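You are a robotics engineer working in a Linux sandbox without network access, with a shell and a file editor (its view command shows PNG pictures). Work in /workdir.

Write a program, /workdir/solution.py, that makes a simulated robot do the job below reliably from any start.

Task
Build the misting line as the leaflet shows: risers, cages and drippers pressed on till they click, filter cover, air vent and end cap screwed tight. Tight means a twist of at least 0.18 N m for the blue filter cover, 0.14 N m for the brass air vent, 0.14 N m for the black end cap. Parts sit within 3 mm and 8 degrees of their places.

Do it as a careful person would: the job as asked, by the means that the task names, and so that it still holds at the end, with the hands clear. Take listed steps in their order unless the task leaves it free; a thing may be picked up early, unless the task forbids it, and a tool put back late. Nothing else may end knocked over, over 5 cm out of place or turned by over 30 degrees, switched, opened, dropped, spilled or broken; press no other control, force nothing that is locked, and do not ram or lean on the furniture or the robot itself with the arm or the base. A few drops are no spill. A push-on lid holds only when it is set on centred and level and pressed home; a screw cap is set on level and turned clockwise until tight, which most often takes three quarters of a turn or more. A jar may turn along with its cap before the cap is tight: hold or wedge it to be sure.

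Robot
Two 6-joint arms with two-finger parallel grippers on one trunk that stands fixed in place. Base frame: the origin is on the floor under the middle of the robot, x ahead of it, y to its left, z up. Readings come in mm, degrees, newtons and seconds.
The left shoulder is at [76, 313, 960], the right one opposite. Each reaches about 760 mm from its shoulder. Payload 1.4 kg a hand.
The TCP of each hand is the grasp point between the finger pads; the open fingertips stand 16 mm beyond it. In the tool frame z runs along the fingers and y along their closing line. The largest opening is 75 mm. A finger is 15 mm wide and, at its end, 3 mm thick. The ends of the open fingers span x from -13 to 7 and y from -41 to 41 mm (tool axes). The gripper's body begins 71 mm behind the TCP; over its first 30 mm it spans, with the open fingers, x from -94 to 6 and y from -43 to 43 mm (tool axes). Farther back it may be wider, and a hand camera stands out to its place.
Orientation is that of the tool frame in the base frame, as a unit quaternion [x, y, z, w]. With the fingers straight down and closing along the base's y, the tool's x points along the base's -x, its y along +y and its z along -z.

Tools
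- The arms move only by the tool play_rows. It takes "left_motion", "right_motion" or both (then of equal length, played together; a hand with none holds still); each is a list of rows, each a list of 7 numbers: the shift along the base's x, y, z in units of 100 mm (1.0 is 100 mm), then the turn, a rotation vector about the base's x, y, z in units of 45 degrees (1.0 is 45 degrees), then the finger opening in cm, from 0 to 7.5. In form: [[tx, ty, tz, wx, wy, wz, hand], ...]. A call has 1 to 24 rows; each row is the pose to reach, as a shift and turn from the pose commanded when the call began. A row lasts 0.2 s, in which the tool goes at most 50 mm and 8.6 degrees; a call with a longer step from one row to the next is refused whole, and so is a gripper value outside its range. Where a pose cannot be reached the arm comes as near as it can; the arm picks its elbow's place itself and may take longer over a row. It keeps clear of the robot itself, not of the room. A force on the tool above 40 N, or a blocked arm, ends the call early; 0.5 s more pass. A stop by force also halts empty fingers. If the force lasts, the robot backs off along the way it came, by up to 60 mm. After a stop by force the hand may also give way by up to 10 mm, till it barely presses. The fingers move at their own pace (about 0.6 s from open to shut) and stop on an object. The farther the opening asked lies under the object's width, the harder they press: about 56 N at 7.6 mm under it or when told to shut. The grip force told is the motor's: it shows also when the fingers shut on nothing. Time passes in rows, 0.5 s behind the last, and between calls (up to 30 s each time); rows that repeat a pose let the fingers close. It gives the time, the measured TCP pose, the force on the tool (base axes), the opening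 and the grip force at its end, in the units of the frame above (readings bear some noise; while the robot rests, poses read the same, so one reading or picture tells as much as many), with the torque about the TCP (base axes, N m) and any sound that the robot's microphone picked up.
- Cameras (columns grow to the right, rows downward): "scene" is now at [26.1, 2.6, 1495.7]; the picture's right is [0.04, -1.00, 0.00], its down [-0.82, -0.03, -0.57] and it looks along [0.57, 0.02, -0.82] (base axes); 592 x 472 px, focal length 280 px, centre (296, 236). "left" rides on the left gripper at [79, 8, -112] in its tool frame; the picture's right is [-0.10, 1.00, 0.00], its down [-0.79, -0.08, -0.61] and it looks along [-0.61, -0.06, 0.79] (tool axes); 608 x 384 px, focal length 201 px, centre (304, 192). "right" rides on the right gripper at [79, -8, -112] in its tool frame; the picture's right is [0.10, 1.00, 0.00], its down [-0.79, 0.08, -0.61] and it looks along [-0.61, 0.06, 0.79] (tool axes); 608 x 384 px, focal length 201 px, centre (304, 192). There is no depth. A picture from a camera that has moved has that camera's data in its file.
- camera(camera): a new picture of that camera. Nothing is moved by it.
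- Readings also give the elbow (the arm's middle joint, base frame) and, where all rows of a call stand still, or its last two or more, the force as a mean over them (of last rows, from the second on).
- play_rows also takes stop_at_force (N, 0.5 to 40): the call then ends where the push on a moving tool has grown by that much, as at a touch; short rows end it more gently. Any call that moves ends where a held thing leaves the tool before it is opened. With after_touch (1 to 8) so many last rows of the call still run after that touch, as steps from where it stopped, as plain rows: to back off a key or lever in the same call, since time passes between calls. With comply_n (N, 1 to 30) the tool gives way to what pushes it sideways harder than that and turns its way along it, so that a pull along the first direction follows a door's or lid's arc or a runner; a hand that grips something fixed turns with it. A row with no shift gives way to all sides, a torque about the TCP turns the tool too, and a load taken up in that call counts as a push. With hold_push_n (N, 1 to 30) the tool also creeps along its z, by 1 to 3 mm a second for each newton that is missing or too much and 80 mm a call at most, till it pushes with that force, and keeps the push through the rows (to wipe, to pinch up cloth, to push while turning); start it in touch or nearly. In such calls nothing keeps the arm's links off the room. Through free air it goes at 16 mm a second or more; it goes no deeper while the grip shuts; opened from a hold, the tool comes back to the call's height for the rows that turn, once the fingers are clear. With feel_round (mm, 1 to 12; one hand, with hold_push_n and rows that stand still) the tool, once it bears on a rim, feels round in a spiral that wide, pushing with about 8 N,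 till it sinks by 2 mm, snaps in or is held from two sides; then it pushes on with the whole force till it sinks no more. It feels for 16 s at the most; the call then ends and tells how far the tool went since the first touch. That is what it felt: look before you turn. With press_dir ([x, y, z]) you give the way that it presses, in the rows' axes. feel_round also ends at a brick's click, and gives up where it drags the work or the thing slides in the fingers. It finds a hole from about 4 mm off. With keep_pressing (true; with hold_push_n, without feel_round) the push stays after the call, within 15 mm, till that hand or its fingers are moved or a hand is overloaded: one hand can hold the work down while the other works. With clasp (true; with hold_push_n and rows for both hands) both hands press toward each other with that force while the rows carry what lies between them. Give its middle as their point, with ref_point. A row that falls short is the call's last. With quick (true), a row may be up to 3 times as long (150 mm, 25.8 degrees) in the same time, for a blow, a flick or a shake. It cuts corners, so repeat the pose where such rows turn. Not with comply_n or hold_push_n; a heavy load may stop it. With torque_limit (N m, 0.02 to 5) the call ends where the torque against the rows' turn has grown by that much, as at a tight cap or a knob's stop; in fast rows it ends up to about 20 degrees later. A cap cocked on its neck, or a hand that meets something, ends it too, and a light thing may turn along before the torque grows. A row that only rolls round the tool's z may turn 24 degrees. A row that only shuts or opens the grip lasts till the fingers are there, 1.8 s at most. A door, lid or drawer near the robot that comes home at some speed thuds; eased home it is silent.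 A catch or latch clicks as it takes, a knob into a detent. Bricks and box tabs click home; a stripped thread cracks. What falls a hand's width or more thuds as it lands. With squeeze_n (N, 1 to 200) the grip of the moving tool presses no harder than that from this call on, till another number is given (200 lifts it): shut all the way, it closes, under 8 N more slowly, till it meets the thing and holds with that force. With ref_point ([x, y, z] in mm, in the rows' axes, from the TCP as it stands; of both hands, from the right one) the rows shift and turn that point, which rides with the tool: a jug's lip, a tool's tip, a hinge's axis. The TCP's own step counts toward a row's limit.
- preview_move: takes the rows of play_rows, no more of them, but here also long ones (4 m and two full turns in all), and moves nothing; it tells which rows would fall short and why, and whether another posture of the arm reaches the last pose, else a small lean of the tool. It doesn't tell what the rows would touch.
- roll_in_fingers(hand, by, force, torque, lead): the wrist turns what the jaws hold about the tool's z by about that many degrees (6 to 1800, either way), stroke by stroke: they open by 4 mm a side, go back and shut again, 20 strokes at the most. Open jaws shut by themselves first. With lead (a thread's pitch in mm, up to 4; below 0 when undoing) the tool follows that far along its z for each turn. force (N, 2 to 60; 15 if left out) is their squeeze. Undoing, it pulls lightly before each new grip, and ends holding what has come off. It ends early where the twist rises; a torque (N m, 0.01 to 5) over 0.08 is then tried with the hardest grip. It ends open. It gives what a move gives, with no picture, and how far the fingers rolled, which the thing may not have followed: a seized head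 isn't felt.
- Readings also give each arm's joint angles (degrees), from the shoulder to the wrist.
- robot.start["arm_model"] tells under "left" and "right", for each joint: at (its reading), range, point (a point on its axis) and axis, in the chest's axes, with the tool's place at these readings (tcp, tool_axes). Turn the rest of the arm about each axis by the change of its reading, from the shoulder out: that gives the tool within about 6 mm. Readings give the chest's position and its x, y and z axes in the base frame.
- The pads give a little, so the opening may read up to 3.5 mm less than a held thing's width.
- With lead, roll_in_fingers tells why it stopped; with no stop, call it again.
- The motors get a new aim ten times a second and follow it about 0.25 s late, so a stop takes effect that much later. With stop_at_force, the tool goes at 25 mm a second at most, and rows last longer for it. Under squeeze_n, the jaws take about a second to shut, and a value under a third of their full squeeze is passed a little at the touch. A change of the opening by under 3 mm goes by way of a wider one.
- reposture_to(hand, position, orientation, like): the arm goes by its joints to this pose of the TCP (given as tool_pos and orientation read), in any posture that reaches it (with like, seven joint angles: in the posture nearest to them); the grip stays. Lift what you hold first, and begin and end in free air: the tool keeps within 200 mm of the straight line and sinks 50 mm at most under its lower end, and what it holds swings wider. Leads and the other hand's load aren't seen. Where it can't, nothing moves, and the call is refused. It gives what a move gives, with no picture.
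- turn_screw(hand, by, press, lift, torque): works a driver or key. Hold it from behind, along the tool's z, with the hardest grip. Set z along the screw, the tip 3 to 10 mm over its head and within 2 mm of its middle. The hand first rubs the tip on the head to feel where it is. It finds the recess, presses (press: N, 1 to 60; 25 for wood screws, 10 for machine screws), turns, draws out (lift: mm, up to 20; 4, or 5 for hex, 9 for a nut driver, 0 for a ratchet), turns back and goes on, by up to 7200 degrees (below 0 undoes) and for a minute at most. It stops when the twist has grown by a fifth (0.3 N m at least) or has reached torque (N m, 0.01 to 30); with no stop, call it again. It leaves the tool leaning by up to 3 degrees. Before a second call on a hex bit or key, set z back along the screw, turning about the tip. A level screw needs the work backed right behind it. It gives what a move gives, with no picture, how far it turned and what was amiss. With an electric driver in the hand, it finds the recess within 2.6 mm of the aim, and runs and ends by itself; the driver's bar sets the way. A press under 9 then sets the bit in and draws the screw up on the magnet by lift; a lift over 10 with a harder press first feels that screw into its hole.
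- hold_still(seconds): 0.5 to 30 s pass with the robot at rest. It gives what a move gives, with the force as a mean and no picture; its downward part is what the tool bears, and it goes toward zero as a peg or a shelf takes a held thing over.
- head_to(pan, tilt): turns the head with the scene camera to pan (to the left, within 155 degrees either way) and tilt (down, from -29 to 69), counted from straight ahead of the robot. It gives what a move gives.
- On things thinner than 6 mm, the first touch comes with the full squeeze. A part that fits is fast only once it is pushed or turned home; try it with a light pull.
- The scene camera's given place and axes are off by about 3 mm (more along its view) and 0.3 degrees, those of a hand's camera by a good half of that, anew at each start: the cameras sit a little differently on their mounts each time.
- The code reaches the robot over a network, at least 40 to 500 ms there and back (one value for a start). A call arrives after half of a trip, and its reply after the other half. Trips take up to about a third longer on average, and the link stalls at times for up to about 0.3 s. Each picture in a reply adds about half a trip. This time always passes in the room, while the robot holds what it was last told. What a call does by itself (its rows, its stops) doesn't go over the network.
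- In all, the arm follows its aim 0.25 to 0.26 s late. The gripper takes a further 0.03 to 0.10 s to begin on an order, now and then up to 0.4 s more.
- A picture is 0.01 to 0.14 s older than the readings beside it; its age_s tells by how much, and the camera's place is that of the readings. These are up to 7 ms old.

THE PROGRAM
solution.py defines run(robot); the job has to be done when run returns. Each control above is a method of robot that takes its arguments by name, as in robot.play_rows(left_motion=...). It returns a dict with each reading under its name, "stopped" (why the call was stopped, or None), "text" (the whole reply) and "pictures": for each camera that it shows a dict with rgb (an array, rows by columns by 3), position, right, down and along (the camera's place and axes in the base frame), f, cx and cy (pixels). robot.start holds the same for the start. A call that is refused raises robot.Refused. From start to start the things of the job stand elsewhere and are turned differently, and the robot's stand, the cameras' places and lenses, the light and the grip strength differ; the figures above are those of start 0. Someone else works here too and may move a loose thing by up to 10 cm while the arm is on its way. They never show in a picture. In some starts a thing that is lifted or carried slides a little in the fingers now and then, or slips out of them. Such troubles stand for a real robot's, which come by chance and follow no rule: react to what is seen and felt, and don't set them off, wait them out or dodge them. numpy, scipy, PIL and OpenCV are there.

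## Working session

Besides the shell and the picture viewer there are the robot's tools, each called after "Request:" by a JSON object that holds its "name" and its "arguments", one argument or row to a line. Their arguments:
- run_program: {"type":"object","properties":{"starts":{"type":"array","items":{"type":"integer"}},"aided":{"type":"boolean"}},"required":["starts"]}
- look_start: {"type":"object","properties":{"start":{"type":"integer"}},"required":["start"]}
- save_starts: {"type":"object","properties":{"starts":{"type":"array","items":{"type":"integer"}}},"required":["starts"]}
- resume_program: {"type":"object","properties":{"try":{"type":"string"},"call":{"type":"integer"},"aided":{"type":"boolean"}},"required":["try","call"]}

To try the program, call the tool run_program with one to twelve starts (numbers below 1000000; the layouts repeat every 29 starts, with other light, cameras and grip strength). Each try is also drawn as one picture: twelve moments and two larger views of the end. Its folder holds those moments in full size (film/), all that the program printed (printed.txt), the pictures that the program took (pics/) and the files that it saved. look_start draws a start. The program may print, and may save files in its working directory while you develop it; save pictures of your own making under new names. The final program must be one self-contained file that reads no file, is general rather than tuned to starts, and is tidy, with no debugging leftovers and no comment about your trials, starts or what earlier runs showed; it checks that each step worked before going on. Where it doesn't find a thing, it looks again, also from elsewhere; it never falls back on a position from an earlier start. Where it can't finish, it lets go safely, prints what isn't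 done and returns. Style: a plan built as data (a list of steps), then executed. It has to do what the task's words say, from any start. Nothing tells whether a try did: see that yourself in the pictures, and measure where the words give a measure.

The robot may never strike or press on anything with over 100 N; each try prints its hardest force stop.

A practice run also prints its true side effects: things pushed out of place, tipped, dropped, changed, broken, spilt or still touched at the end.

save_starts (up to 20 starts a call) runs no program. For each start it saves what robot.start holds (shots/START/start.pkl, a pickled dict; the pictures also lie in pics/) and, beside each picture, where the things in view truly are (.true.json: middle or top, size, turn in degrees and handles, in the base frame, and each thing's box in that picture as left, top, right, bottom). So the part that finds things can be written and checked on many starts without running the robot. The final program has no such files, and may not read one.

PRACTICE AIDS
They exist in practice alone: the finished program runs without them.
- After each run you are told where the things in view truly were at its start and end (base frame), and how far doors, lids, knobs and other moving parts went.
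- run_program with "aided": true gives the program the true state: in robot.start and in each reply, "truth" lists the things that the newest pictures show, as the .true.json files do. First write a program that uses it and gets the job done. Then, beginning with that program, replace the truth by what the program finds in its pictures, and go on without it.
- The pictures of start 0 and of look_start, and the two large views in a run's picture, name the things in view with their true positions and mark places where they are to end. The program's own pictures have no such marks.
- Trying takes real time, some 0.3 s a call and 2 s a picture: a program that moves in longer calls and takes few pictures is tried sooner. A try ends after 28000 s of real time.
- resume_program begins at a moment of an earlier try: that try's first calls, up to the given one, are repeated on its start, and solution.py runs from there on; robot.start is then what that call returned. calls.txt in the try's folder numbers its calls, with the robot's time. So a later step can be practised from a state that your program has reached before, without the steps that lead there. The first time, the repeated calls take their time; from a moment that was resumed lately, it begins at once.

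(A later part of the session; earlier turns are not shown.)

```bash
cd /workdir/dev; cat src/3_vision.py src/4a_fallen.py
```

```text
# ---------------------------------------------------------------- pictures

CHANNELS = np.array([[0.577, 0.577, 0.577], [1.2, 0, -1.2], [-0.7, 1.4, -0.7]], np.float32)

# The stretches of outline that a picture should show of one body: place, normal, the colour step
# across it, which side the body lies on, and how the place follows a small move of the body.
Outline = namedtuple("Outline", "uv normal step side slope")
Fit = namedtuple("Fit", "score twist info pull")
FINGERS = (0, 1)    # the numbers of the hands' fingers among the solids


def picture_pose(picture):
    u, _, v = np.linalg.svd(np.c_[picture["right"], picture["down"], picture["along"]])
    return pose(picture["position"], u @ v)


class View:
    """A picture, with its colours balanced on the table's top."""

    def __init__(self, picture, camera):
        self.camera, self.pose, self.f = camera, camera.pose, picture["f"]
        self.centre = np.array([picture["cx"], picture["cy"]]) - 0.5
        self.corner = np.array(picture["rgb"].shape[1::-1]) - 1
        self.rgb = self.balanced(np.asarray(picture["rgb"], np.float32))
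        self.light = cv2.GaussianBlur((self.rgb / 255) ** 2.2, (0, 0), 0.6)
        self.slopes, self.solids = {}, []

    def balanced(self, rgb):
        tone = np.log((rgb[2::4, 2::4] + 1) / TABLE_TOP)
        rays = self.rays(np.argwhere(tone[..., 0] < np.inf)[:, ::-1] * 4 + 2).reshape(tone.shape)
        floor = self.pose[:3, 3] + rays * (TABLE - self.pose[2, 3]) / np.minimum(rays[..., 2:], -0.01)
        table = (np.abs(floor[..., :2] - [550, 0]) < [200, 500]).all(2)
        gain = np.zeros(3)
        for tint, bright in ((0.35, 0.55), (0.15, 0.4), (0.09, 0.35)):
            plain = table & (np.ptp(tone - gain, axis=2) < tint) & (np.abs((tone - gain).mean(2)) < bright)
            gain = np.median(tone[plain], axis=0) if plain.sum() > 60 else gain
        near = cv2.GaussianBlur(np.dstack([(tone - gain) * plain[..., None], plain]), (0, 0), 5)
        gain = gain + near[..., :3] / (near[..., 3:] + 0.03)
        return rgb * cv2.resize(np.exp(-gain).astype(np.float32), rgb.shape[1::-1])

    def project(self, points):
        c = (points - self.pose[:3, 3]) @ self.pose[:3, :3]
        return c[..., :2] / np.maximum(c[..., 2:], 1) * self.f + self.centre, c[..., 2]

    def shows(self, points):
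        uv, ahead = self.project(points)
        return (ahead > 20).all() and (uv > 0).all() and (uv < self.corner).all()

    def rays(self, uv):
        return unit(np.c_[(uv - self.centre) / self.f, np.ones(len(uv))]) @ self.pose[:3, :3].T

    def slope(self, points, T):
        """Pixels that points move by, for a small shift and turn of the frame T."""
        c = carry(inverse(self.pose), points)
        lens = np.concatenate([np.broadcast_to(np.eye(2), (len(c), 2, 2)), -(c[:, :2] / c[:, 2:])[:, :, None]], 2)
        shift = lens * (self.f / c[:, 2, None, None]) @ self.pose[:3, :3].T @ T[:3, :3]
        return np.concatenate([shift, np.cross(carry(inverse(T), points)[:, None], shift)], 2)

    def match(self, line, uv, reach):
        """Offset along the normal, and quality, of the edge that lies nearest to each place."""
        s = np.arange(-reach - 0.5, reach + 0.6, 0.5)
        at, along = uv[:, None] + s[:, None] * line.normal[:, None], line.normal[:, None, ::-1] * [1, -1]
        light = sum(cv2.remap(self.light, (at + k * along).astype(np.float32), None, cv2.INTER_CUBIC,
                              borderMode=cv2.BORDER_REPLICATE) for k in (-1, 0, 1))
        light = np.maximum(light / 3, 1e-5)
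        seen, wanted = 255 * light ** (1 / 2.2) @ CHANNELS.T, line.step @ CHANNELS.T
        quality = likeness(seen[:, 2:] - seen[:, :-2], wanted[:, None], 0.12)
        edge = np.einsum("nsc,nc->ns", light[:, 2:] - light[:, :-2], wanted @ CHANNELS / (light.mean(1) + 0.01) ** 0.55)
        peak = (edge[:, 1:-1] >= edge[:, :-2]) & (edge[:, 1:-1] > edge[:, 2:])
        rank = peak * quality[:, 1:-1] * np.exp(-1.4 * (s[2:-2] / reach) ** 2)
        i, j = np.arange(len(uv)), rank.argmax(1) + 1
        a, b, c = edge[i, j - 1], edge[i, j], edge[i, j + 1]
        offset = s[j + 1] + 0.25 * np.clip((a - c) / np.minimum(a - 2 * b + c, -1e-9), -1, 1)
        before, after = light[i, j - 1].mean(1), light[i, j + 3].mean(1)
        bloom = 0.3 * (after - before) / (after + before)       # bright things look larger than they are
        return offset + bloom, quality[i, j] * (rank.max(1) > 0.02)

    def search(self, line, cov, rng, tries=400):
        """The move of a body, within cov, that lays its outline best on the picture's edges."""
        some = rng.permutation(len(line.uv))[:250]
        uv, normal, wanted = line.uv[some], line.normal[some].astype(np.float32), line.step[some] @ CHANNELS.T
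        values, vectors = np.linalg.eigh(cov)
        root = vectors * np.sqrt(np.abs(values))
        slope = (line.slope[some] @ root).reshape(-1, 6).T
        blur = np.sqrt((slope ** 2).sum() / len(uv)) / 2
        best, width = np.zeros((1, 6)), 1.3
        for count in (tries, tries // 2, tries // 3, tries // 4):
            z = np.vstack([best, best[rng.integers(len(best), size=count)] + width * rng.normal(size=(count, 6))])
            x, y = np.clip(uv + 0.5 + (z @ slope).reshape(len(z), -1, 2), 0, self.corner).astype(int).transpose(2, 0, 1)
            both = self.gradients(int(np.clip(blur * width, 1, 4)))[y, x]
            across = both[..., :3] * normal[:, :1] + both[..., 3:] * normal[:, 1:]
            fits = likeness(across, wanted.astype(np.float32), 0.15, np.linalg.norm(both, axis=2))
            best, width = z[np.argsort(0.002 * (z * z).sum(1) - fits.mean(1))[:6]], width * 0.42
        return root @ best[0]

    def gradients(self, blur):
        if blur not in self.slopes:
            down, right = np.gradient(cv2.GaussianBlur(self.rgb @ CHANNELS.T, (0, 0), blur) * 2 * blur, axis=(0, 1))
            self.slopes[blur] = np.dstack([right, down])
        return self.slopes[blur]

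    def settle(self, line, twist, cov):
        """Fits a body's outline from a first guess; also tells how much the picture knows of its pose."""
        rows = np.einsum("nk,nkj->nj", line.normal, line.slope)
        rows = np.c_[rows, 0.15 * line.side, 0.06 * line.normal]    # the whole outline may be swollen or displaced
        prior = np.eye(9)
        prior[:6, :6] = np.linalg.inv(cov + spread(0.02, 0.02, 0.02, 0.02))
        x = np.r_[twist, 0, 0, 0]
        for reach, tolerance in ((2.5, 1.2), (2, 0.7), (1.5, 0.5), (1.5, 0.4)):
            shift = line.slope @ x[:6]
            offset, quality = self.match(line, line.uv + shift, reach)
            offset += (shift * line.normal).sum(1)
            for _ in range(2):
                weight = quality / (1 + ((offset - rows @ x) / tolerance / 1.5) ** 2) ** 2
                weight *= min(1, 120 / (weight.sum() + 1)) / 0.35 ** 2
                info, pull = rows.T * weight @ rows, rows.T * weight @ offset
                x = np.linalg.solve(info + prior, pull)
        close = np.minimum(quality / 0.5, 1) * np.exp(-((offset - rows @ x) / 0.8) ** 2)
        through = info[:6, 6:] @ np.linalg.inv(info[6:, 6:] + np.eye(3))
        return Fit(close @ contrast(line) / (contrast(line).sum() + 100), x[:6],
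                   info[:6, :6] - through @ info[6:, :6], pull[:6] - through @ pull[6:])

    def fit(self, line, cov, rng, enough=0.62):
        best = self.settle(line, np.zeros(6), cov)
        if best.score < enough:
            best = max(best, self.settle(line, self.search(line, cov, rng), cov), key=lambda fit: fit.score)
        return best


def contrast(line):
    return np.minimum(np.linalg.norm(line.step, axis=1), 70)


def likeness(seen, wanted, share, strength=None):
    """0 to 1: how well a colour gradient agrees with the expected step."""
    size = np.linalg.norm(wanted, axis=-1)
    along = np.maximum((seen * wanted).sum(-1) / size, 0)
    strength = np.linalg.norm(seen, axis=-1) if strength is None else strength
    return (along / (strength + 2)) ** 2 * np.tanh(along / (4 + share * size))


def nearness(rgb, colour, luma=0.3, chroma=None):
    """0 to 1 for each pixel: how near it is to the colour."""
    colour = np.log(np.add(colour, 12, dtype=np.float32))
    d = np.log(rgb + 12) - colour
    mean, chroma = d.mean(-1), chroma or 0.08 + 0.45 * colour.std(-1)
    return np.exp(-0.5 * (((d - mean[..., None]) ** 2).sum(-1) / chroma ** 2 + (mean / luma) ** 2))


def resemblance(rgb, colour):
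    """0 to 1 for each pixel: how much more it looks like the colour than like the table."""
    near = nearness(rgb, colour)
    return near / (near + nearness(rgb, TABLE_TOP, 0.25, 0.06) + 0.15)


def cast(solids, eye, rays):
    """Distance, number and colour of the first of the solids, (pieces, pose), that each ray meets."""
    depth = np.where(rays[:, 2] < -0.02, (TABLE - eye[2]) / np.minimum(rays[:, 2], -0.02), 1e4)
    who, rgb = np.full(len(rays), -1), np.tile(np.array(TABLE_TOP, float), (len(rays), 1))
    for number, (pieces, T) in enumerate(solids):
        o, d = carry(inverse(T), eye), rays @ T[:3, :3]
        for piece in pieces:
            to = piece.middle - o
            clear = to @ to - piece.size ** 2
            near = np.flatnonzero(d @ to > (np.sqrt(clear) if clear > 0 else -np.inf))
            if len(near):
                t, colour, normal = piece.hit(o, d[near])
                first = t < depth[near]
                near = near[first]
                depth[near], who[near] = t[first], number
                rgb[near] = colour[first] * (0.72 + piece.sky * normal[first] @ T[2, :3])[:, None]
    return depth, who, rgb


def outlines(view, solids, numbers):
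    """For each numbered solid, the Outline that the view should show, or None."""
    eye, points, tangents, owner = view.pose[:3, 3], [np.zeros((0, 3))], [np.zeros((0, 3))], []
    for number in numbers:
        pieces, T = solids[number]
        o = carry(inverse(T), eye)
        for piece in pieces:
            distance = max(np.linalg.norm(piece.middle - o) - piece.size / 2, 40)
            step = np.clip(piece.size * view.f / distance / 6, 1.2, 3.5) * distance / view.f
            for p, t in piece.outline(o, step):
                points.append(carry(T, p))
                tangents.append(t @ T[:3, :3].T)
                owner += [number] * len(p)
    points, tangents, owner = np.vstack(points), np.vstack(tangents), np.array(owner, int)
    uv, ahead = view.project(points)
    keep = (ahead > 20) & (uv > 4).all(1) & (uv < view.corner - 4).all(1)
    points, tangents, owner, uv = points[keep], tangents[keep], owner[keep], uv[keep]
    normal = unit(view.project(points + 0.01 * tangents)[0] - uv)[:, ::-1] * [-1, 1]
    across = uv + np.array([-1.6, -0.4, 0.4, 1.6])[:, None, None] * normal
    depth, who, rgb = (a.reshape(4, len(uv), *a.shape[1:]) for a in cast(solids, eye, view.rays(across.reshape(-1, 2))))
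    distance, step = np.linalg.norm(points - eye, axis=1), rgb[2] - rgb[1]
    size, crowd = np.linalg.norm(step, axis=1), np.linalg.norm(rgb[[0, 3]] - rgb[[1, 2]], axis=2).max(0)
    side = 1.0 * (who[1] == owner) - (who[2] == owner)
    clean = ((np.abs(depth[1:3].min(0) - distance) < 2 + 0.03 * distance) & (who[1:3] == owner).any(0)
             & (size > np.where(side, 14, 0.33 * np.linalg.norm(rgb[1:3], axis=2).max(0))) & (crowd < 0.45 * size))
    clean &= ~((who[1:3] != owner) & np.isin(who[1:3], FINGERS)).any(0)
    found = []
    for number in numbers:
        k = clean & (owner == number)
        found.append(Outline(uv[k], normal[k], step[k], side[k], view.slope(points[k], solids[number][1]))
                     if k.sum() >= 8 else None)
    return found


# ---------------------------------------------------------------- parts that have fallen

AXES = [aiming(UP, [np.sqrt(1 - z * z) * np.cos(2.4 * n), np.sqrt(1 - z * z) * np.sin(2.4 * n), z])
        for n, z in enumerate(np.linspace(0.999, -0.999, 70))]


def side_view(kind):
    """The area of a part as seen from the side, and the height of that area's middle."""
    areas = np.concatenate([np.maximum(p.dz, 0) * (p.r[1:] + p.r[:-1]) for p in SHAPES[kind]])
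    return areas.sum(), np.average(np.concatenate([p.z[:-1] + p.dz / 2 for p in SHAPES[kind]]), weights=areas)


class Patch:
    """Some pixels of a picture, with how well the model explains them while a part is missing from it."""

    def __init__(self, view, part, low, high, stride):
        low, high = np.clip([low, high], 0, view.corner).astype(int)
        uv = np.mgrid[low[0]:high[0] + 1:stride, low[1]:high[1] + 1:stride].reshape(2, -1).T
        self.part, self.eye, self.rays, self.rgb = part, view.pose[:3, 3], view.rays(uv), view.rgb[uv[:, 1], uv[:, 0]]
        self.depth, who, colour = cast(view.solids, self.eye, self.rays)
        self.explained = np.where(who < 0, nearness(self.rgb, TABLE_TOP, 0.45, 0.07), nearness(self.rgb, colour, 0.45))
        self.explained = np.nan_to_num(self.explained, nan=1)
        self.angle = (stride / view.f) ** 2 * (self.rays @ view.pose[:3, 2]) ** 3       # solid angle of each pixel
        alike = nearness(self.rgb, shade(part.pieces[0].tone, 0.85), 0.4)
        self.evidence = np.maximum(alike - self.explained - 0.15, 0) * self.angle

    @classmethod
    def around(cls, view, part, point, radius):
        uv, ahead = view.project(point)
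        reach = radius * view.f / ahead
        return cls(view, part, uv - reach, uv + reach, max(int(reach / 25), 1))

    def votes(self, points, radius):
        """For each point, the width of what looks like the part around it."""
        some, to = self.evidence > 0, points - self.eye
        far = (to ** 2).sum(1)
        return np.sqrt(np.exp(((to @ self.rays[some].T) ** 2 - far[:, None]) / radius ** 2) @ self.evidence[some] * far)

    def gain(self, T):
        """The area that the part would explain better at this pose, and the area that it would show."""
        depth, who, colour = cast([(self.part.pieces, T)], self.eye, self.rays)
        shown = (who == 0) & (depth < self.depth + 3)
        area = self.angle[shown] * np.sum((carry(T, UP * height_of(self.part.kind) / 2) - self.eye) ** 2)
        return np.array([area @ (nearness(self.rgb[shown], colour[shown], 0.4) - self.explained[shown]), area.sum()])


def traces(view, part):
    """Places, the likeliest first, where a picture shows something unexplained of a fallen part's colour and size."""
    patch, area = Patch(view, part, (0, 0), view.corner, 2 if view.camera.parent else 1), side_view(part.kind)[0]
    points = patch.eye + patch.rays * np.minimum(patch.depth, 2000)[:, None]
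    edges = np.arange(330, 830, 4), np.arange(-470, 471, 4)
    amount = np.histogram2d(*points[:, :2].T, edges, weights=patch.evidence * patch.depth ** 2 * (points[:, 2] < 800))[0]
    amount = cv2.GaussianBlur(amount, (0, 0), np.sqrt(area) / 8) / 10
    found = []
    for i, j in np.argwhere((amount == cv2.dilate(amount, np.ones((13, 13)))) & (amount > 0.07)):
        spot = np.array([edges[0][i] + 2, edges[1][j] + 2, TABLE])
        spot += (patch.eye - spot) * 12 / (patch.eye[2] - TABLE)
        away = np.linalg.norm(spot[:2] - part.lost_at[:2])
        if away < 330:
            found.append((min(amount[i, j], 0.4) / (1 + (away / 130) ** 2), spot))
    part.dbg = found  # DEV
    return [spot for _, spot in sorted(found, key=lambda pair: -pair[0])]


def locate(views, part, spot):
    """The pose near a spot at which a part best explains several pictures together, or None if it explains little."""
    area, centre = side_view(part.kind)
    corners = part.corners(pose(-UP * centre))
    size = np.linalg.norm(corners, axis=1).max()
    near = np.mgrid[-42:43:3, -42:43:3, 2:70:3].reshape(3, -1).T + [*spot[:2], TABLE]
    votes = sum(Patch.around(view, part, spot, size + 50).votes(near, 1.3 * size) for view in views)
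    middle = near[np.argmax(votes)]
    patches = [Patch.around(view, part, middle, size + 18) for view in views]

    def placed(x):
        return pose(x[:3], rot(x[3:] / size)) @ pose(-UP * centre)

    def loss(x):
        sunk = max(TABLE - 1 - x[2] - (corners @ rot(x[3:] / size)[2]).min(), 0)
        return 0.05 * area * sunk - sum(patch.gain(placed(x))[0] for patch in patches)

    def climb(x, width, count):
        simplex = x + width * np.vstack([np.zeros(6), np.eye(6)])
        return minimize(loss, x, method="Nelder-Mead", options={"initial_simplex": simplex, "maxfev": count}).x

    starts = [np.r_[middle, size * turn_of(R)] for R in AXES]
    for R in AXES:
        level = np.abs(near[:, 2] - TABLE + (corners @ R[2]).min()) < 2
        starts.append(np.r_[near[np.argmax(votes * level)], size * turn_of(R)])
    if part.home and part.home[0].known:
        starts.append(np.r_[carry(part.home[0].pose @ part.home[1], UP * centre), 0, 0, 0])
    best = min((climb(x, 2 + size / 8, 60) for x in sorted(starts, key=loss)[:10]), key=loss)
    over = np.r_[best[:3], size * turn_of(rot(best[3:] / size) @ OVER)]
    best = min((climb(climb(x, 1 + size / 10, 90), 1.2, 90) for x in (best, over)), key=loss)
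    gain, shown = sum(patch.gain(placed(best)) for patch in patches)
    part.dbg = placed(best), gain / (shown + 1), shown / len(views) / area, gain / sum(p.evidence.sum() * np.sum((middle - p.eye) ** 2) + 1 for p in patches)  # DEV
    return placed(best) if gain > 0.28 * shown > 0.28 * 0.4 * area * len(views) else None
```

```bash
cd /workdir/dev; cat src/4_world.py
```

```text
# ---------------------------------------------------------------- the model of the table

STANDING, IN_HOLE = spread(3, 0.1, 0.2, 2), spread(0.7, 0.2, 2.5)
WORK_AREA = np.mgrid[300:930:3, -540:540:3].transpose(1, 2, 0).astype(np.float32)


class Body:
    """A part, holder or camera whose pose, given in its parent's frame, the filter estimates."""
    jumps = 0  # DEV

    def __init__(self, world, kind):
        self.world, self.kind, self.pieces = world, kind, SHAPES.get(kind, [])
        self.slot = world.enrol(self, 6)
        self.parent = self.local = self.slack = self.score = self.home = None
        self.misses, self.not_at, self.sure, self.fitted = 0, [], True, False
        self.tumbled = False        # it is known, and lies or leans
        self.fallen, self.lost_at = False, np.array([550, 0, TABLE])    # it is missing, and may lie any way

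    @property
    def known(self):
        return self.local is not None and (self.parent is None or self.parent.known)

    @property
    def held(self):
        return any(arm.load is self for arm in self.world.arms)

    @property
    def pose(self):
        return self.parent.pose @ self.local if self.parent else self.local

    def put(self, parent, local, doubt, slack=None):
        """Sets the pose anew. The slack is how far it may jump from one picture to the next."""
        self.parent, self.local, self.slack = parent, local, doubt if slack is None else slack
        self.misses, self.tumbled, self.fallen = 0, False, False
        self.world.cov[self.slot, :] = self.world.cov[:, self.slot] = 0
        self.loosen(doubt)

    def lay(self, T):
        """Sets the pose of a loose part that may stand, lean or lie."""
        if self.kind in REVERSIBLE and T[2, 2] < 0:
            T = T @ pose(UP * height_of(self.kind), OVER)
        off = self.home and self.home[0].known and inverse(self.home[0].pose @ self.home[1]) @ T
        if np.ndim(off) and np.linalg.norm(off[:3, 3]) < 3 and off[2, 2] > np.cos(8 * DEG):
            self.put(*self.home, IN_HOLE)
        elif T[2, 2] > np.cos(10 * DEG):
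            on_table = T[2, 3] < TABLE + 3
            self.put(None, pose([*T[:2, 3], TABLE if on_table else T[2, 3]]), STANDING + spread(0, not on_table, 0))
        else:
            at_middle = adjoint(pose(UP * height_of(self.kind) / 2))
            doubt = at_middle @ spread(1.2, 1.2, 3) @ at_middle.T
            self.put(None, T, doubt, 4 * doubt)
            self.tumbled = True
        self.sure = True

    def footing(self):
        """The pose that a grasp goes by: a part that stands counts as upright."""
        return self.pose if self.tumbled else pose(self.pose[:3, 3])

    def corners(self, T=None):
        return carry(self.pose if T is None else T, np.vstack([piece.corners for piece in self.pieces]))

    def missed(self):
        """Whether the last picture should have shown the body, but showed neither it nor a part in it."""
        best = max(member.score or 0 for member, _ in self.family())
        return self.score is not None and best < (0.25 if self.sure else 0.45)

    def lose(self, fallen=False):
        self.fallen, self.lost_at = fallen or self.tumbled, self.pose[:3, 3]
        self.parent = self.local = None
        self.fitted = False

    def loosen(self, doubt):
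        self.world.cov[self.slot, self.slot] += doubt

    def jacobian(self):
        J = self.parent.jacobian() if self.parent else np.zeros((6, len(self.world.cov)))
        J[:, self.slot] += adjoint(self.pose)
        return J

    def nudge(self, step):
        if self.local is not None:
            self.local = self.local @ pose(step[:3], rot(step[3:]))

    def family(self):
        """The body and the parts in it, each with its pose in the body's frame."""
        return [(self, np.eye(4))] + [(part, part.local) for part in self.world.bodies
                                      if part.parent is self and part.local is not None]


def joined(lines, frame):
    """The outlines of several bodies as one, moving with a common frame."""
    lines = [line._replace(slope=line.slope @ adjoint(inverse(body.pose) @ frame)) for body, line in lines]
    return Outline(*map(np.concatenate, zip(*lines)))


class World:
    """Everything the program believes, and the Kalman filter that corrects it."""

    def __init__(self):
        self.cov, self.members, self.arms = np.zeros((0, 0)), [], []
        self.rng = np.random.default_rng(0)
        self.bodies = [Body(self, kind) for kind in ["manifold", "leaflet", *PACKED, *LOOSE]]
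        self.line, self.range = self.bodies[0], 220
        for holder, parts in PACKED.items():
            for kind, x, z in parts:
                part = Body(self, kind)
                part.home = (self.of_kind(holder)[0], pose((x, 0, z)))
                part.put(*part.home, IN_HOLE)
                self.bodies.append(part)

    def enrol(self, member, count):
        self.members.append(member)
        self.cov = np.pad(self.cov, (0, count))
        return slice(len(self.cov) - count, len(self.cov))

    def of_kind(self, kind):
        return [body for body in self.bodies if body.kind == kind]

    def nudge(self, step):
        for member in self.members:
            member.nudge(step[member.slot])

    def solids(self):
        """The bodies that have a pose, and their solids followed by those of the arms."""
        bodies = [arm.fingers for arm in self.arms] + [body for body in self.bodies if body.known]
        solids = [([lit(piece, -0.2) for piece in body.pieces] if body.held else body.pieces, body.pose)
                  for body in bodies]
        return bodies, solids + [solid for arm in self.arms for solid in arm.solids()]

    def sights(self, view):
        """Each body that the view should show, its outline, and how the states move it before the camera."""
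        bodies, solids = self.solids()
        own, camera = view.camera.parent, view.camera.jacobian()
        numbers = [i for i, body in enumerate(bodies)
                   if body.kind != "fingers" or body.parent is own and not own.load]
        seen = [(bodies[i], line) for i, line in zip(numbers, outlines(view, solids, numbers)) if line]
        seen.sort(key=lambda pair: (pair[0].kind != "fingers", pair[0].kind == "leaflet", pair[0] is not self.line,
                                    -len(pair[1].uv)))
        return [(body, line, adjoint(inverse(body.pose)) @ (body.jacobian() - camera)) for body, line in seen]

    def align(self, view):
        """A first correction of an unsure camera, from all that stands on the table together."""
        lines = [(body, line) for body, line, _ in self.sights(view)
                 if body.kind != "leaflet" and body.parent not in self.arms]
        if lines:
            whole = joined(lines, self.line.pose)
            H = adjoint(inverse(self.line.pose)) @ (self.line.jacobian() - view.camera.jacobian())
            cov = H @ self.cov @ H.T
            doubt = np.sqrt(np.median(np.einsum("nki,ij,nkj->n", whole.slope, cov, whole.slope)))
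            if doubt > 2:
                twist = view.search(whole, cov, self.rng, 2500 if doubt > 5 else 600)
                return self.cov @ H.T @ np.linalg.solve(cov + 1e-9 * np.eye(6), twist)
        return np.zeros(len(self.cov))

    def observe(self, view):
        """Corrects the model by one picture, and scores every body that it should show."""
        total = self.align(view) if self.line.known else np.zeros(len(self.cov))
        self.nudge(total)
        for _ in range(3):
            view.pose = view.camera.pose
            step, cov, shift = -total, self.cov.copy(), 0
            for body in self.bodies:
                body.score = None
            for body, line, H in self.sights(view):
                mean, doubt = H @ step, H @ cov @ H.T
                fit = view.fit(line, doubt + np.outer(mean, mean), self.rng)
                if body.slack.any() and fit.score < 0.8:
                    wide = doubt + np.outer(mean, mean) + body.slack
                    jump = view.fit(line, wide, self.rng)
                    odds = jump.twist @ np.linalg.solve(wide + 1e-6 * np.eye(6), jump.twist)
                    if jump.score - 0.015 * odds > max(fit.score + 0.1, 0.52):
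                        fit, doubt = jump, doubt + body.slack
                        cov[body.slot, body.slot] += body.slack
                        body.jumps += 1  # DEV
                if fit.score < 0.4:
                    body.score = fit.score if contrast(line).sum() > 600 else None
                    continue
                body.score = fit.score
                pull, gain = fit.pull - fit.info @ mean, np.linalg.inv(np.eye(6) + fit.info @ doubt)
                gain = cov @ H.T @ gain
                step = step + gain @ pull
                cov -= gain @ fit.info @ H @ cov
                shift = max(shift, np.abs(line.slope @ fit.twist).mean())
            self.nudge(step)
            total += step
            if shift < 0.8:
                break
        self.cov, view.pose, view.solids = (cov + cov.T) / 2, view.camera.pose, self.solids()[1]
        for body in self.bodies:
            if body.score is not None and not self.line.missed():
                body.misses = body.misses + 1 if body.missed() else 0

    def proposals(self, view, body):
        """The best few free places on the table where the picture has the colours of the body."""
        painted = np.zeros_like(view.rgb) + np.float32(TABLE_TOP)
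        for pieces, T in self.solids()[1]:
            for piece in pieces:
                uv, ahead = view.project(carry(T, piece.corners))
                if (ahead > 5).sum() > 2:
                    hull = cv2.convexHull(np.clip(uv[ahead > 5], -9000, 9000).round().astype(np.int32))
                    cv2.fillConvexPoly(painted, hull, VAGUE if piece.tone == PAPER else piece.tone)
        corners = body.corners(np.eye(4))
        size, middle = np.ptp(corners, axis=0).max(), (corners.min(0) + corners.max(0)) / 2
        stride, centre = 1 if size < 100 else 2, [550, 0, TABLE]
        grid, maps, found = WORK_AREA[::stride, ::stride], {}, []
        floor = carry(inverse(view.pose), np.dstack([grid, 0 * grid[..., 0] + TABLE])).astype(np.float32)
        allowed = np.ones(grid.shape[:2], bool)
        if self.line.known and body.kind != "leaflet":
            place = carry(inverse(self.line.pose), np.dstack([grid, 0 * allowed]))
            allowed = (np.abs(place[..., 0] - 200) < self.range + 180) & (place[..., 1] < self.range)
        for spot in body.not_at:
            allowed &= np.linalg.norm(grid - spot, axis=2) > 12
        for R in (rot(UP * yaw * DEG) for yaw in YAWS.get(body.kind, [0])):
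            lift = UP * -(corners @ R.T)[:, 2].min() - (R @ middle) * [1, 1, 0]
            score = np.zeros(grid.shape[:2], np.float32)
            for point, colour, weight in self.sample(body, pose(lift + centre, R), view.pose[:3, 3]):
                if colour not in maps:
                    free = np.nan_to_num(1 - resemblance(painted, colour) / 0.87)
                    maps[colour] = (resemblance(view.rgb, colour) * free + 0.15 * (1 - free)).astype(np.float32)
                c = floor + np.float32((point - centre) @ view.pose[:3, :3])
                uv = c[..., :2] / np.maximum(c[..., 2:], 1) * np.float32(view.f) + np.float32(view.centre)
                score += weight * cv2.remap(maps[colour], uv, None, cv2.INTER_LINEAR)
            score -= 0.7 * cv2.GaussianBlur(score, (0, 0), min(size, 90) / 3 / stride)
            peaks = (score == cv2.dilate(score, np.ones((9, 9)))) & (score > 0.12) & allowed
            found += [(s, pose(lift + [*xy, TABLE], R)) for s, xy in zip(score[peaks], grid[peaks])]
        found.sort(key=lambda pair: -pair[0])
        inside = middle + (corners[::3] - middle) * 0.7
        free = ((s, T) for s, T in found if self.room(carry(T, inside), floor=False).min() > -2
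                and (body.kind not in PACKED or view.shows(carry(T, corners))))
        return list(itertools.islice(free, 6))

    def sample(self, body, T, eye):
        """Some points of the body and its parts that the eye sees, with their colours and weights."""
        solids, points, tones = [(member.pieces, T @ local) for member, local in body.family()], [], []
        pieces = [(number, piece, at) for number, (pieces, at) in enumerate(solids) for piece in pieces]
        for number, piece, at in pieces:
            mix = self.rng.dirichlet([0.6 / len(piece.corners) ** 0.5] * len(piece.corners), 150)
            rays = unit(carry(at, mix @ piece.corners) - eye)
            depth, who, rgb = cast([solids[number]], eye, rays)
            own = (who == 0) & (np.abs(np.log(rgb / piece.tone)).max(1) < 0.3)
            points += list((eye + rays * depth[:, None])[own][:max(36 // len(pieces), 2)])
            tones += [piece.tone] * (len(points) - len(tones))
        return [(point, tone, 1 / tones.count(tone) / len(set(tones))) for point, tone in zip(points, tones)]

    def trial(self, view, body, doubt):
        """Moves a body, with the parts in it, onto the nearest outline that fits. Gives the score."""
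        members, score = [member for member, _ in body.family()], 0
        for _ in range(2):
            bodies, solids = self.solids()
            lines = outlines(view, solids, [bodies.index(member) for member in members])
            if any(lines):
                whole = joined([pair for pair in zip(members, lines) if pair[1]], body.pose)
                fit = view.fit(whole, doubt, self.rng, 0.85)
                body.nudge(fit.twist)
                score = fit.score
        return score

    def find_at_home(self, view, part):
        """Tells whether a missing part is in its holder."""
        if part.home and part.home[0].known:
            part.put(*part.home, IN_HOLE)
            part.sure = self.trial(view, part, 2 * IN_HOLE) > 0.55
            if not part.sure:
                part.lose()
        return part.known

    def find(self, view, body):
        """Looks for one upright body, whose place isn't sure, all over a picture. Tells whether it was found."""
        before, body.parent, body.local = (body.parent, body.local), None, None
        best = (0.9 if body.kind in YAWS else 1.22 if view.camera.parent else 1.12, None)
        for colour, body.local in self.proposals(view, body):
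            score = self.trial(view, body, STANDING * (9 if body.kind == "leaflet" else 1.7))
            if score > 0.5 and score + colour > best[0]:
                best = (score + colour, body.local)
        body.parent, body.local = before
        if best[1] is not None and not (body.known and np.linalg.norm(gap(body.pose, best[1])[:3]) < 5):
            body.put(None, best[1], STANDING, STANDING * (body is not self.line))
        body.sure = best[1] is not None and (body.kind in YAWS or view.camera.parent is not None)
        body.best = best[0]  # DEV
        return best[1] is not None

    def room(self, points, ignore=(), floor=True):
        """Each point's distance, up to 30, from the table and from all bodies but the ignored ones."""
        least = np.minimum(points[:, 2] - TABLE, 30) if floor else np.full(len(points), 30.0)
        low, high = points.min(0), points.max(0)
        for body in self.bodies:
            if body.known and body not in ignore:
                T = body.pose
                for piece in body.pieces:
                    middle, reach = carry(T, piece.middle), (piece.size + 30) ** 2
                    if ((middle - np.clip(middle, low, high)) ** 2).sum() < reach:
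                        near = np.flatnonzero(((points - middle) ** 2).sum(1) < reach)
                        if len(near):
                            least[near] = np.minimum(least[near], piece.distance(carry(inverse(T), points[near])))
        return least
```

```bash
cd /workdir/dev; cat src/5_arm.py src/6_rig.py
```

```text
# ---------------------------------------------------------------- the arms

JOINTS = [0, 1, 3, 4, 5, 6]     # the third of the seven readings belongs to no joint
FRICTION = np.radians([0.13, 0.45, 0.15, 0.2, 0.2, 0.15])       # how far each joint trails its aim
STIFFNESS = np.array([80, 80, 80, 10, 10, 10])      # N m per radian


class Chain:
    """The nominal kinematics of one arm."""

    def __init__(self, start, side):
        model = start["arm_model"][side]
        chest = pose(start["chest position"], np.transpose(start["chest axes"]))
        self.zero, self.limits = np.radians(model["at"])[JOINTS], np.radians(model["range"])[JOINTS]
        self.points = carry(chest, model["point"])[JOINTS]
        self.axes = unit(np.array(model["axis"])[JOINTS] @ chest[:3, :3].T)
        u, _, v = np.linalg.svd(chest[:3, :3] @ np.transpose(model["tool_axes"]))
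        self.tool = pose(carry(chest, model["tcp"]), u @ v)
        self.span = np.linalg.norm(np.diff(self.points[1:4], axis=0), axis=1).sum()

    def forward(self, q):
        """The tool's pose, and a point on each joint's axis with its direction."""
        R, t, points, axes = np.eye(3), np.zeros(3), [], []
        for point, axis, angle in zip(self.points, self.axes, q - self.zero):
            points.append(R @ point + t)
            axes.append(R @ axis)
            R = R @ rot(axis * angle)
            t = points[-1] - R @ point
        return pose(t, R) @ self.tool, np.array(points), np.array(axes)

    def solve(self, T, q=None):
        """Joint angles for a pose, or None."""
        if q is None:
            q = np.array([self.heading(T[:3, 3]) * self.axes[0, 2], 0.7, 1.4, 0.5, 1.57, 0])
        if np.linalg.norm(carry(T @ inverse(self.tool), self.points[3]) - self.points[1]) > self.span + 110:
            return None
        weight = np.array([1, 1, 1, 200, 200, 200])
        for _ in range(16):
            now, points, axes = self.forward(q)
            error = gap(now, T) * weight
            if np.abs(error).max() < 0.03:
                return q
            J = np.c_[np.cross(axes, now[:3, 3] - points), axes].T * weight[:, None]
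            step = np.linalg.solve(J.T @ J + 4 * np.eye(6), J.T @ error)
            q = np.clip(q + step * min(1, 0.5 / np.abs(step).max()), *self.limits.T)
        return None

    def heading(self, point):
        return np.arctan2(*(point - self.points[0])[1::-1])

    def weights(self, q):
        """The torque of gravity on each joint, roughly, in N m."""
        tool, points, axes = self.forward(q)
        masses = [(2, points[1:3].mean(0), 1.3), (3, points[2:4].mean(0), 1.0), (4, points[4], 0.4),
                  (5, points[5], 0.35), (6, carry(tool, [-35, 0, -95]), 0.75)]
        levers = np.cross(axes, UP)
        return sum(0.00981 * kg * (np.arange(6) < n) * (levers * (at - points)).sum(1) for n, at, kg in masses)


class Arm:
    """Where one hand truly is: its readings, and the joints' offset, play and sag and the stand's shift."""

    parent, known = None, True
    PLAY = 0.12 * DEG

    def __init__(self, world, start, side):
        self.world, self.side, self.chain = world, side, Chain(start, side)
        self.slot, self.errors = world.enrol(self, 21), np.zeros(21)
        self.errors[15] = 0.4 * DEG
        world.cov[self.slot, self.slot] = np.diag(np.r_[
            np.radians([0.4, 0.6, 0.7, 2.5, 1.2, 2.5]), [self.PLAY] * 6, np.radians([0, 0.06, 0.1, 0.3, 0.3, 0.3]),
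            7, 7, 5] ** 2)
        self.fingers, self.camera, self.load = Body(world, "fingers"), Body(world, "camera"), None
        self.fingers.put(self, np.eye(4), np.zeros((6, 6)))
        self.q, self.width, self.bias, self.pictures = np.radians(start[side + "_joint angles"])[JOINTS], None, 0, 0
        self.update(start)
        R = self.reading[:3, :3].T @ picture_pose(start["pictures"][side])[:3, :3]
        self.mount = pose((79, 7.7 if side == "left" else -7.7, -112.4), R)
        self.camera.put(self, self.mount, spread(1.2, 2.2, 0.2, 0.2))
        self.opening, self.lead, self.gripped = self.width, np.zeros(6), None
        world.arms.append(self)

    def update(self, reply):
        """Takes in the readings of a reply; joints that have moved have a new play."""
        side, cov = self.side, self.world.cov
        self.told = pose(reply[side + "_tool_pos"], Rotation.from_quat(reply[side + "_orientation"]).as_matrix())
        self.reading = pose(self.bias + np.zeros(3)) @ self.told
        self.force, self.torque = np.array(reply[side + "_force"]), np.array(reply[side + "_torque"])
        before, self.q = self.q, np.radians(reply[side + "_joint angles"])[JOINTS]
        travel = np.abs(self.q - before)
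        kept, play = np.exp(-travel / (1.5 * DEG)), self.slot.start + np.arange(6, 12)
        self.errors[6:12] *= kept
        cov[play] *= kept[:, None]
        cov[:, play] *= kept
        cov[play, play] += (1 - kept ** 2) * self.PLAY ** 2
        cov[play - 6, play - 6] += travel * (0.08 * DEG) ** 2
        if self.width is None or abs(reply[side + "_width"] - self.width) > 0.15:
            self.width = reply[side + "_width"]
            self.fingers.pieces, self.rest = hand_shape(self.width)
        self.refresh()

    def pictured(self, picture):
        """A picture's own pose is the newest reading; it also shows the bias of the others."""
        self.reading = picture_pose(picture) @ inverse(self.mount)
        self.pictures += 1
        self.bias = self.bias + (self.reading[:3, 3] - self.told[:3, 3] - self.bias) / min(self.pictures, 10)
        self.refresh()

    def bend(self, q):
        return self.errors[:6] + self.errors[6:12] + self.errors[12:18] * self.chain.weights(q)

    def refresh(self):
        bent, self.joints, self.axes = self.chain.forward(self.q + self.bend(self.q))
        self.joints += self.errors[18:]
        self.pose = pose(self.errors[18:]) @ bent @ inverse(self.chain.forward(self.q)[0]) @ self.reading

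    def nudge(self, step):
        self.errors += step
        self.refresh()

    def jacobian(self):
        J, twists = np.zeros((6, len(self.world.cov))), np.c_[np.cross(self.joints, self.axes), self.axes].T
        J[:, self.slot] = np.c_[twists, twists, twists * self.chain.weights(self.q), np.eye(6, 3)]
        return J

    def solids(self):
        return [(self.rest, self.pose), ([rod(VAGUE, *self.joints[i:i + 2], 55) for i in (1, 2)], np.eye(4))]

    def pose_at(self, q):
        return pose(self.errors[18:]) @ self.chain.forward(q + self.bend(q))[0]

    def angles(self, T, near=None, margin=1.0):
        """The joint readings at which the hand truly has the pose T, or None if that is too near a limit."""
        q = self.chain.solve(pose(-self.errors[18:]) @ T, None if near is None else near + self.bend(near))
        if q is not None:
            q = q - self.bend(q - self.bend(q))
            low, high = self.chain.limits.T + margin * np.radians([[3, 3, 18, 3, 8, 3], [-3, -3, -3, -3, -8, -3]])
            if (q > low).all() and (q < high).all():
                return q
        return None

    def here(self):
        q = self.angles(self.pose, self.q, margin=-1)
        return self.q if q is None else q

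    def aims(self, path, gain):
        """The present aim of the joints, and those along a path, which lead it by what friction takes."""
        q, lead = self.here(), self.lead
        aims = [q + lead]
        for goal in path:
            lead = np.clip(lead + gain * (goal - q), -FRICTION, FRICTION)
            aims.append(goal + lead)
            q = goal
        return aims

    def along(self, q, poses, margin=0.1):
        """Joint readings from q on through a list of poses, or None."""
        path = [q]
        for T in poses:
            path.append(self.angles(T, path[-1], margin))
            if path[-1] is None:
                return None
        return path[1:]

    def straight(self, q, target, speed=30, margin=0.3):
        start = self.pose_at(q)
        step = gap(start, target)
        rows = max(np.linalg.norm(step[:3]) / speed, np.linalg.norm(step[3:]) / (6.5 * DEG))
        return self.along(q, [moved(start, share * step) for share in eased(rows)], margin)

    def sweep(self, q, goal):
        """Joint readings along an even turn of all joints from q to goal."""
        poses = [self.chain.forward(q + (goal - q) * share)[0] for share in np.linspace(0, 1, 7)]
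        steps = np.array([gap(a, b) for a, b in zip(poses, poses[1:])])
        rows = 6 * max(np.linalg.norm(steps[:, :3], axis=1).max() / 36,
                       np.linalg.norm(steps[:, 3:], axis=1).max() / (6.5 * DEG))
        return [q + (goal - q) * share for share in eased(rows)]

    def nodded(self, q, rise):
        """Joint readings with the hand that much higher, by the shoulder alone: no other joint can stick."""
        tool, points, axes = self.chain.forward(q)
        return q + np.eye(6)[1] * rise / np.cross(axes[1], tool[:3, 3] - points[1])[2]

    def strain(self, q, force):
        """How far the joints' aims must lead q for the hand to push down with that force at the pinch."""
        tool, points, axes = self.chain.forward(q)
        return np.cross(axes, carry(tool, PINCH) - points) @ -UP * force / 1000 / STIFFNESS

    def hold(self, part, local, canted=False):
        """The fingers have centred the part between them. It can still slide, and turn about the pinch."""
        def play(slide, side, roll, pitch):
            at_pinch = adjoint(pose(UP * GRIPS[part.kind][0]))
            return at_pinch @ np.diag([slide, side, slide, roll * DEG, pitch * DEG, 0]) ** 2 @ at_pinch.T

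        if canted:
            part.put(self, local, play(1.5, 1.5, 5, 5), play(3, 3, 12, 12))
        else:
            up = unit(local[:3, 2] * [1, 0, 1])
            part.put(self, pose(local[:3, 3] * [1, 0, 1], np.c_[np.cross([0, 1, 0], up), [0, 1, 0], up]),
                     play(0.6, 0.25, 1.0, 1.5), play(2.5, 0.2, 1.0, 6))
        self.load, self.gripped, part.fitted = part, part.local, False

    def points(self, width=None):
        """Points on the hand and on what it holds, in the tool's frame."""
        points = [hand_points(round(self.width if width is None else width), self.mount[1, 3])]
        if self.load:
            points.append(self.load.corners(self.load.local))
        return np.vstack(points)


def eased(rows):
    """Shares of a way, at most 1 / rows apart, that start and end gently."""
    steps = np.array([0.5] + [1] * max(int(rows), 1) + [0.6, 0.25])
    return steps.cumsum() / steps.sum()


# ---------------------------------------------------------------- moving and looking

HEAD_POSES = ((0, 52), (8, 56), (-8, 48))
# For each hand, the places that it looks at, in the manifold's frame.
LOOKOUTS = (((80, -90), (-70, -90), (170, -170), (-90, 40), (130, 40)),
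            ((320, -90), (480, -20), (230, -170), (480, -170), (330, 50)))


class Trouble(Exception):
    """Something went wrong that another attempt may mend."""


class Rig:
    """The robot's controls, kept in step with the model."""

    def __init__(self, robot):
        self.robot, self.world = robot, World()
        self.arms = [Arm(self.world, robot.start, side) for side in ("left", "right")]
        self.head, self.heard, self.surveyed = Body(self.world, "camera"), "", False

    def call(self, name, **arguments):
        try:
            reply = getattr(self.robot, name)(**arguments)
        except self.robot.Refused as refusal:
            raise Trouble(f"{name} was refused: {refusal}")
        if name != "camera":
            for arm in self.arms:
                arm.update(reply)
        self.heard += str(reply.get("heard", ""))
        return reply

    def turn_head(self, pan, tilt):
        self.call("head_to", pan=pan, tilt=tilt)
        self.head.local = None

    def look(self, arm=None):
        """Takes a picture with a hand's camera, or the head's, and corrects the model by it."""
        name = arm.side if arm else "scene"
        picture = self.call("camera", camera=name)["pictures"][name]
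        if arm:
            arm.pictured(picture)
        elif not self.head.known:
            self.head.put(None, picture_pose(picture), spread(2.5, 3.5, 0.35, 0.35))
        view = View(picture, arm.camera if arm else self.head)
        self.world.observe(view)
        return view

    def send(self, arm, steps, opening=None, **options):
        """Plays rows given as shift and turn from the commanded pose."""
        arm.opening = float(np.clip(arm.opening if opening is None else opening, 0, 75))
        rows = [[*map(float, np.r_[step[:3] / 100, step[3:] / (45 * DEG)]), arm.opening / 10] for step in steps]
        return self.call("play_rows", **{arm.side + "_motion": rows}, **options)

    def follow(self, arm, path, opening=None, lead=2.5, bearing=0, **options):
        """Moves through a list of joint readings; a stop on the way is a Trouble unless an option asks for one."""
        if path is None:
            raise Trouble("out of reach")
        for first in range(0, len(path), 24):
            aims = arm.aims(path[first:first + 24], lead)
            if bearing:
                aims[1:] = [q + arm.strain(q, bearing) for q in aims[1:]]
            poses = [arm.chain.forward(q)[0] for q in aims]
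            reply = self.send(arm, [gap(poses[0], T) for T in poses[1:]], opening, **options)
            arm.lead = aims[-1] - arm.here() if bearing else np.clip(aims[-1] - arm.here(), -FRICTION, FRICTION)
            if reply["stopped"]:
                arm.lead = np.zeros(6)
                if not options:
                    raise Trouble(f"the {arm.side} arm was stopped: {reply['stopped']}")
                break
        return reply

    def push(self, arm, q, force):
        """Aims at joint readings, and so far beyond them that the hand bears straight down there with the force."""
        start, strain = arm.here() + arm.lead, arm.strain(q, force)
        aim = q + strain + np.clip(strain, -FRICTION, FRICTION) * (STIFFNESS > 10)
        poses = [arm.chain.forward(start + (aim - start) * share)[0] for share in (0, *eased(4))]
        reply = self.send(arm, [gap(poses[0], T) for T in poses[1:]])
        arm.lead = aim - arm.here()
        if reply["stopped"]:
            raise Trouble(f"the {arm.side} arm was stopped: {reply['stopped']}")

    def nod(self, arm, rise):
        q = arm.here()
        self.follow(arm, [arm.nodded(q, rise * share) for share in eased(2)])

    def relax(self, arm):
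        """Takes the strain off the arm: the pose that it has becomes its aim."""
        self.call("reposture_to", hand=arm.side, position=arm.told[:3, 3].tolist(),
                  orientation=Rotation.from_matrix(arm.told[:3, :3]).as_quat().tolist(),
                  like=np.insert(arm.q / DEG, 2, 0).tolist())
        arm.lead = np.zeros(6)

    def move(self, arm, target, speed=30, opening=None, **options):
        return self.follow(arm, arm.straight(arm.here(), target, speed, margin=0.1), opening, **options)

    def settle(self, arm, target, level, height, tries=5):
        """Corrects the soft arm until it rests at the target, asking less with each try. Tells whether it does."""
        for count in range(tries + 1):
            error = gap(arm.pose, target() if callable(target) else target)
            off = max(np.hypot(*error[:2]) / level, abs(error[2]) / height, np.linalg.norm(error[3:]) / (1.2 * DEG))
            if off < 1 + max(count - 1, 0) * 0.3:
                return True
            if count < tries:
                self.move(arm, moved(arm.pose, error * [0.65, 0.65, 0.5, 0.4, 0.4, 0.4]), 10, lead=0)
        return False

    def grip(self, arm, opening, squeeze=None):
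        options = {"squeeze_n": squeeze} if squeeze else {}
        return self.send(arm, [np.zeros(6)] * 3, opening, **options)

    def travel(self, arm, target, opening=None):
        """Goes up, over and down to a pose in free air, above everything that stands loose."""
        world, q, goal = self.world, arm.here(), arm.angles(target, margin=0.3)
        points = arm.points(max(arm.width, opening or 0))
        tops = [body.corners()[:, 2].max() for body in world.bodies
                if body.known and body.kind != "leaflet" and not body.fitted and body is not arm.load]
        floor = max(tops, default=TABLE + 200) + 20
        if goal is None:
            raise Trouble("out of reach")
        for extra in (0, 25, 50, 80, 120):
            up, down = (self.lifted(arm, at, points, floor + extra) for at in (q, goal))
            over = arm.sweep(up[-1], down[-1])
            if all(world.room(carry(arm.pose_at(at), points), [arm.load]).min() > 11 for at in over[1:-2]):
                if len(up) > 1:
                    self.follow(arm, up[1:])
                return self.follow(arm, arm.sweep(arm.here(), down[-1]) + down[::-1], opening)
        raise Trouble("no free way")

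    @staticmethod
    def lifted(arm, q, points, floor):
        """The way straight up from q until the points are above the floor, leaning forward where reach runs out."""
        T = arm.pose_at(q)
        rise = floor - carry(T, points)[:, 2].min()
        if rise > 3:
            for lean in (0, 5, 10, 20):
                top = moved(raised(T, rise), np.r_[0, 0, 0, -T[:3, 1] * lean * DEG])
                path = arm.straight(q, top)
                if path:
                    return [q] + path
        return [q]

    def park(self, arm):
        sign = 1 if arm.side == "left" else -1
        target = pose((320, 420 * sign, 1010), tool_axes(0, 25 * DEG))
        if np.linalg.norm(gap(arm.pose, target)[:3]) > 40:
            self.travel(arm, target)

    def clear_for(self, arm):
        for other in self.arms:
            if other is not arm:
                self.park(other)

    def viewpoint(self, arm, point, distance, swing):
        """A pose from which the hand's camera looks down at the point, past the fingers."""
        for tilt in (20, 30, 40, 50, 60):
            R = tool_axes(arm.chain.heading(point) + swing, tilt * DEG)
            sight = unit(R @ arm.mount[:3, :3] @ [0, -0.5, 1])
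            T = pose(point - sight * distance - R @ arm.mount[:3, 3], R)
            T = raised(T, max(0, TABLE + 125 - carry(T, arm.points())[:, 2].min()))
            for up, back in itertools.product((0, 40), (0, 40)):
                at = pose(-back * unit(sight * [1, 1, 0])) @ raised(T, up)
                if arm.angles(at) is not None and self.world.room(carry(at, arm.points()), [arm.load]).min() > 28:
                    return at
        return None

    def look_at(self, arm, point, distance, swing=0.0):
        target = self.viewpoint(arm, point, distance, swing)
        if target is None:
            return None
        self.clear_for(arm)
        self.travel(arm, target)
        return self.recognise(self.look(arm))

    def recognise(self, view):
        """Looks for all bodies that are missing or in doubt; those that are seen not to be there are given up."""
        world = self.world
        loose = [body for body in world.bodies if not (body.fitted or body.held or body is world.line and body.known)
                 and (body.kind not in PACKED or any(part.parent is body for part in world.bodies))]
        for body in loose:
            if body.known and body.misses > body.sure and not (body.parent and body.parent.misses):
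                body.not_at = [] if body.sure else body.not_at[-3:] + [body.pose[:2, 3]]
                body.lose()
            elif view.camera.parent and (body.score or 0) > 0.5:
                body.sure = True
        for body in loose:
            if body.fallen or body.tumbled and body.known:
                continue
            if body.home:
                if body.local is None and body.home[0].known and not world.find_at_home(view, body):
                    world.find(view, body)
            elif not body.known or body.missed() or not (body.sure or body.parent):
                world.find(view, body)
        return view

    def survey(self):
        """Finds the kit with the head's camera, then measures it, and the arms, with the hands' cameras."""
        world = self.world
        for arm in self.arms:
            self.park(arm)
        for pan, tilt in HEAD_POSES:
            self.turn_head(pan, tilt)
            self.recognise(self.look())
            if world.line.known:
                break
        else:
            raise Trouble("the manifold isn't in sight")
        for arm, spots in zip(self.arms, LOOKOUTS):
            for distance, spot in zip((300, 260, 230), spots):
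                self.look_at(arm, carry(world.line.pose, [*spot, 0]), distance)
        self.surveyed = True
```

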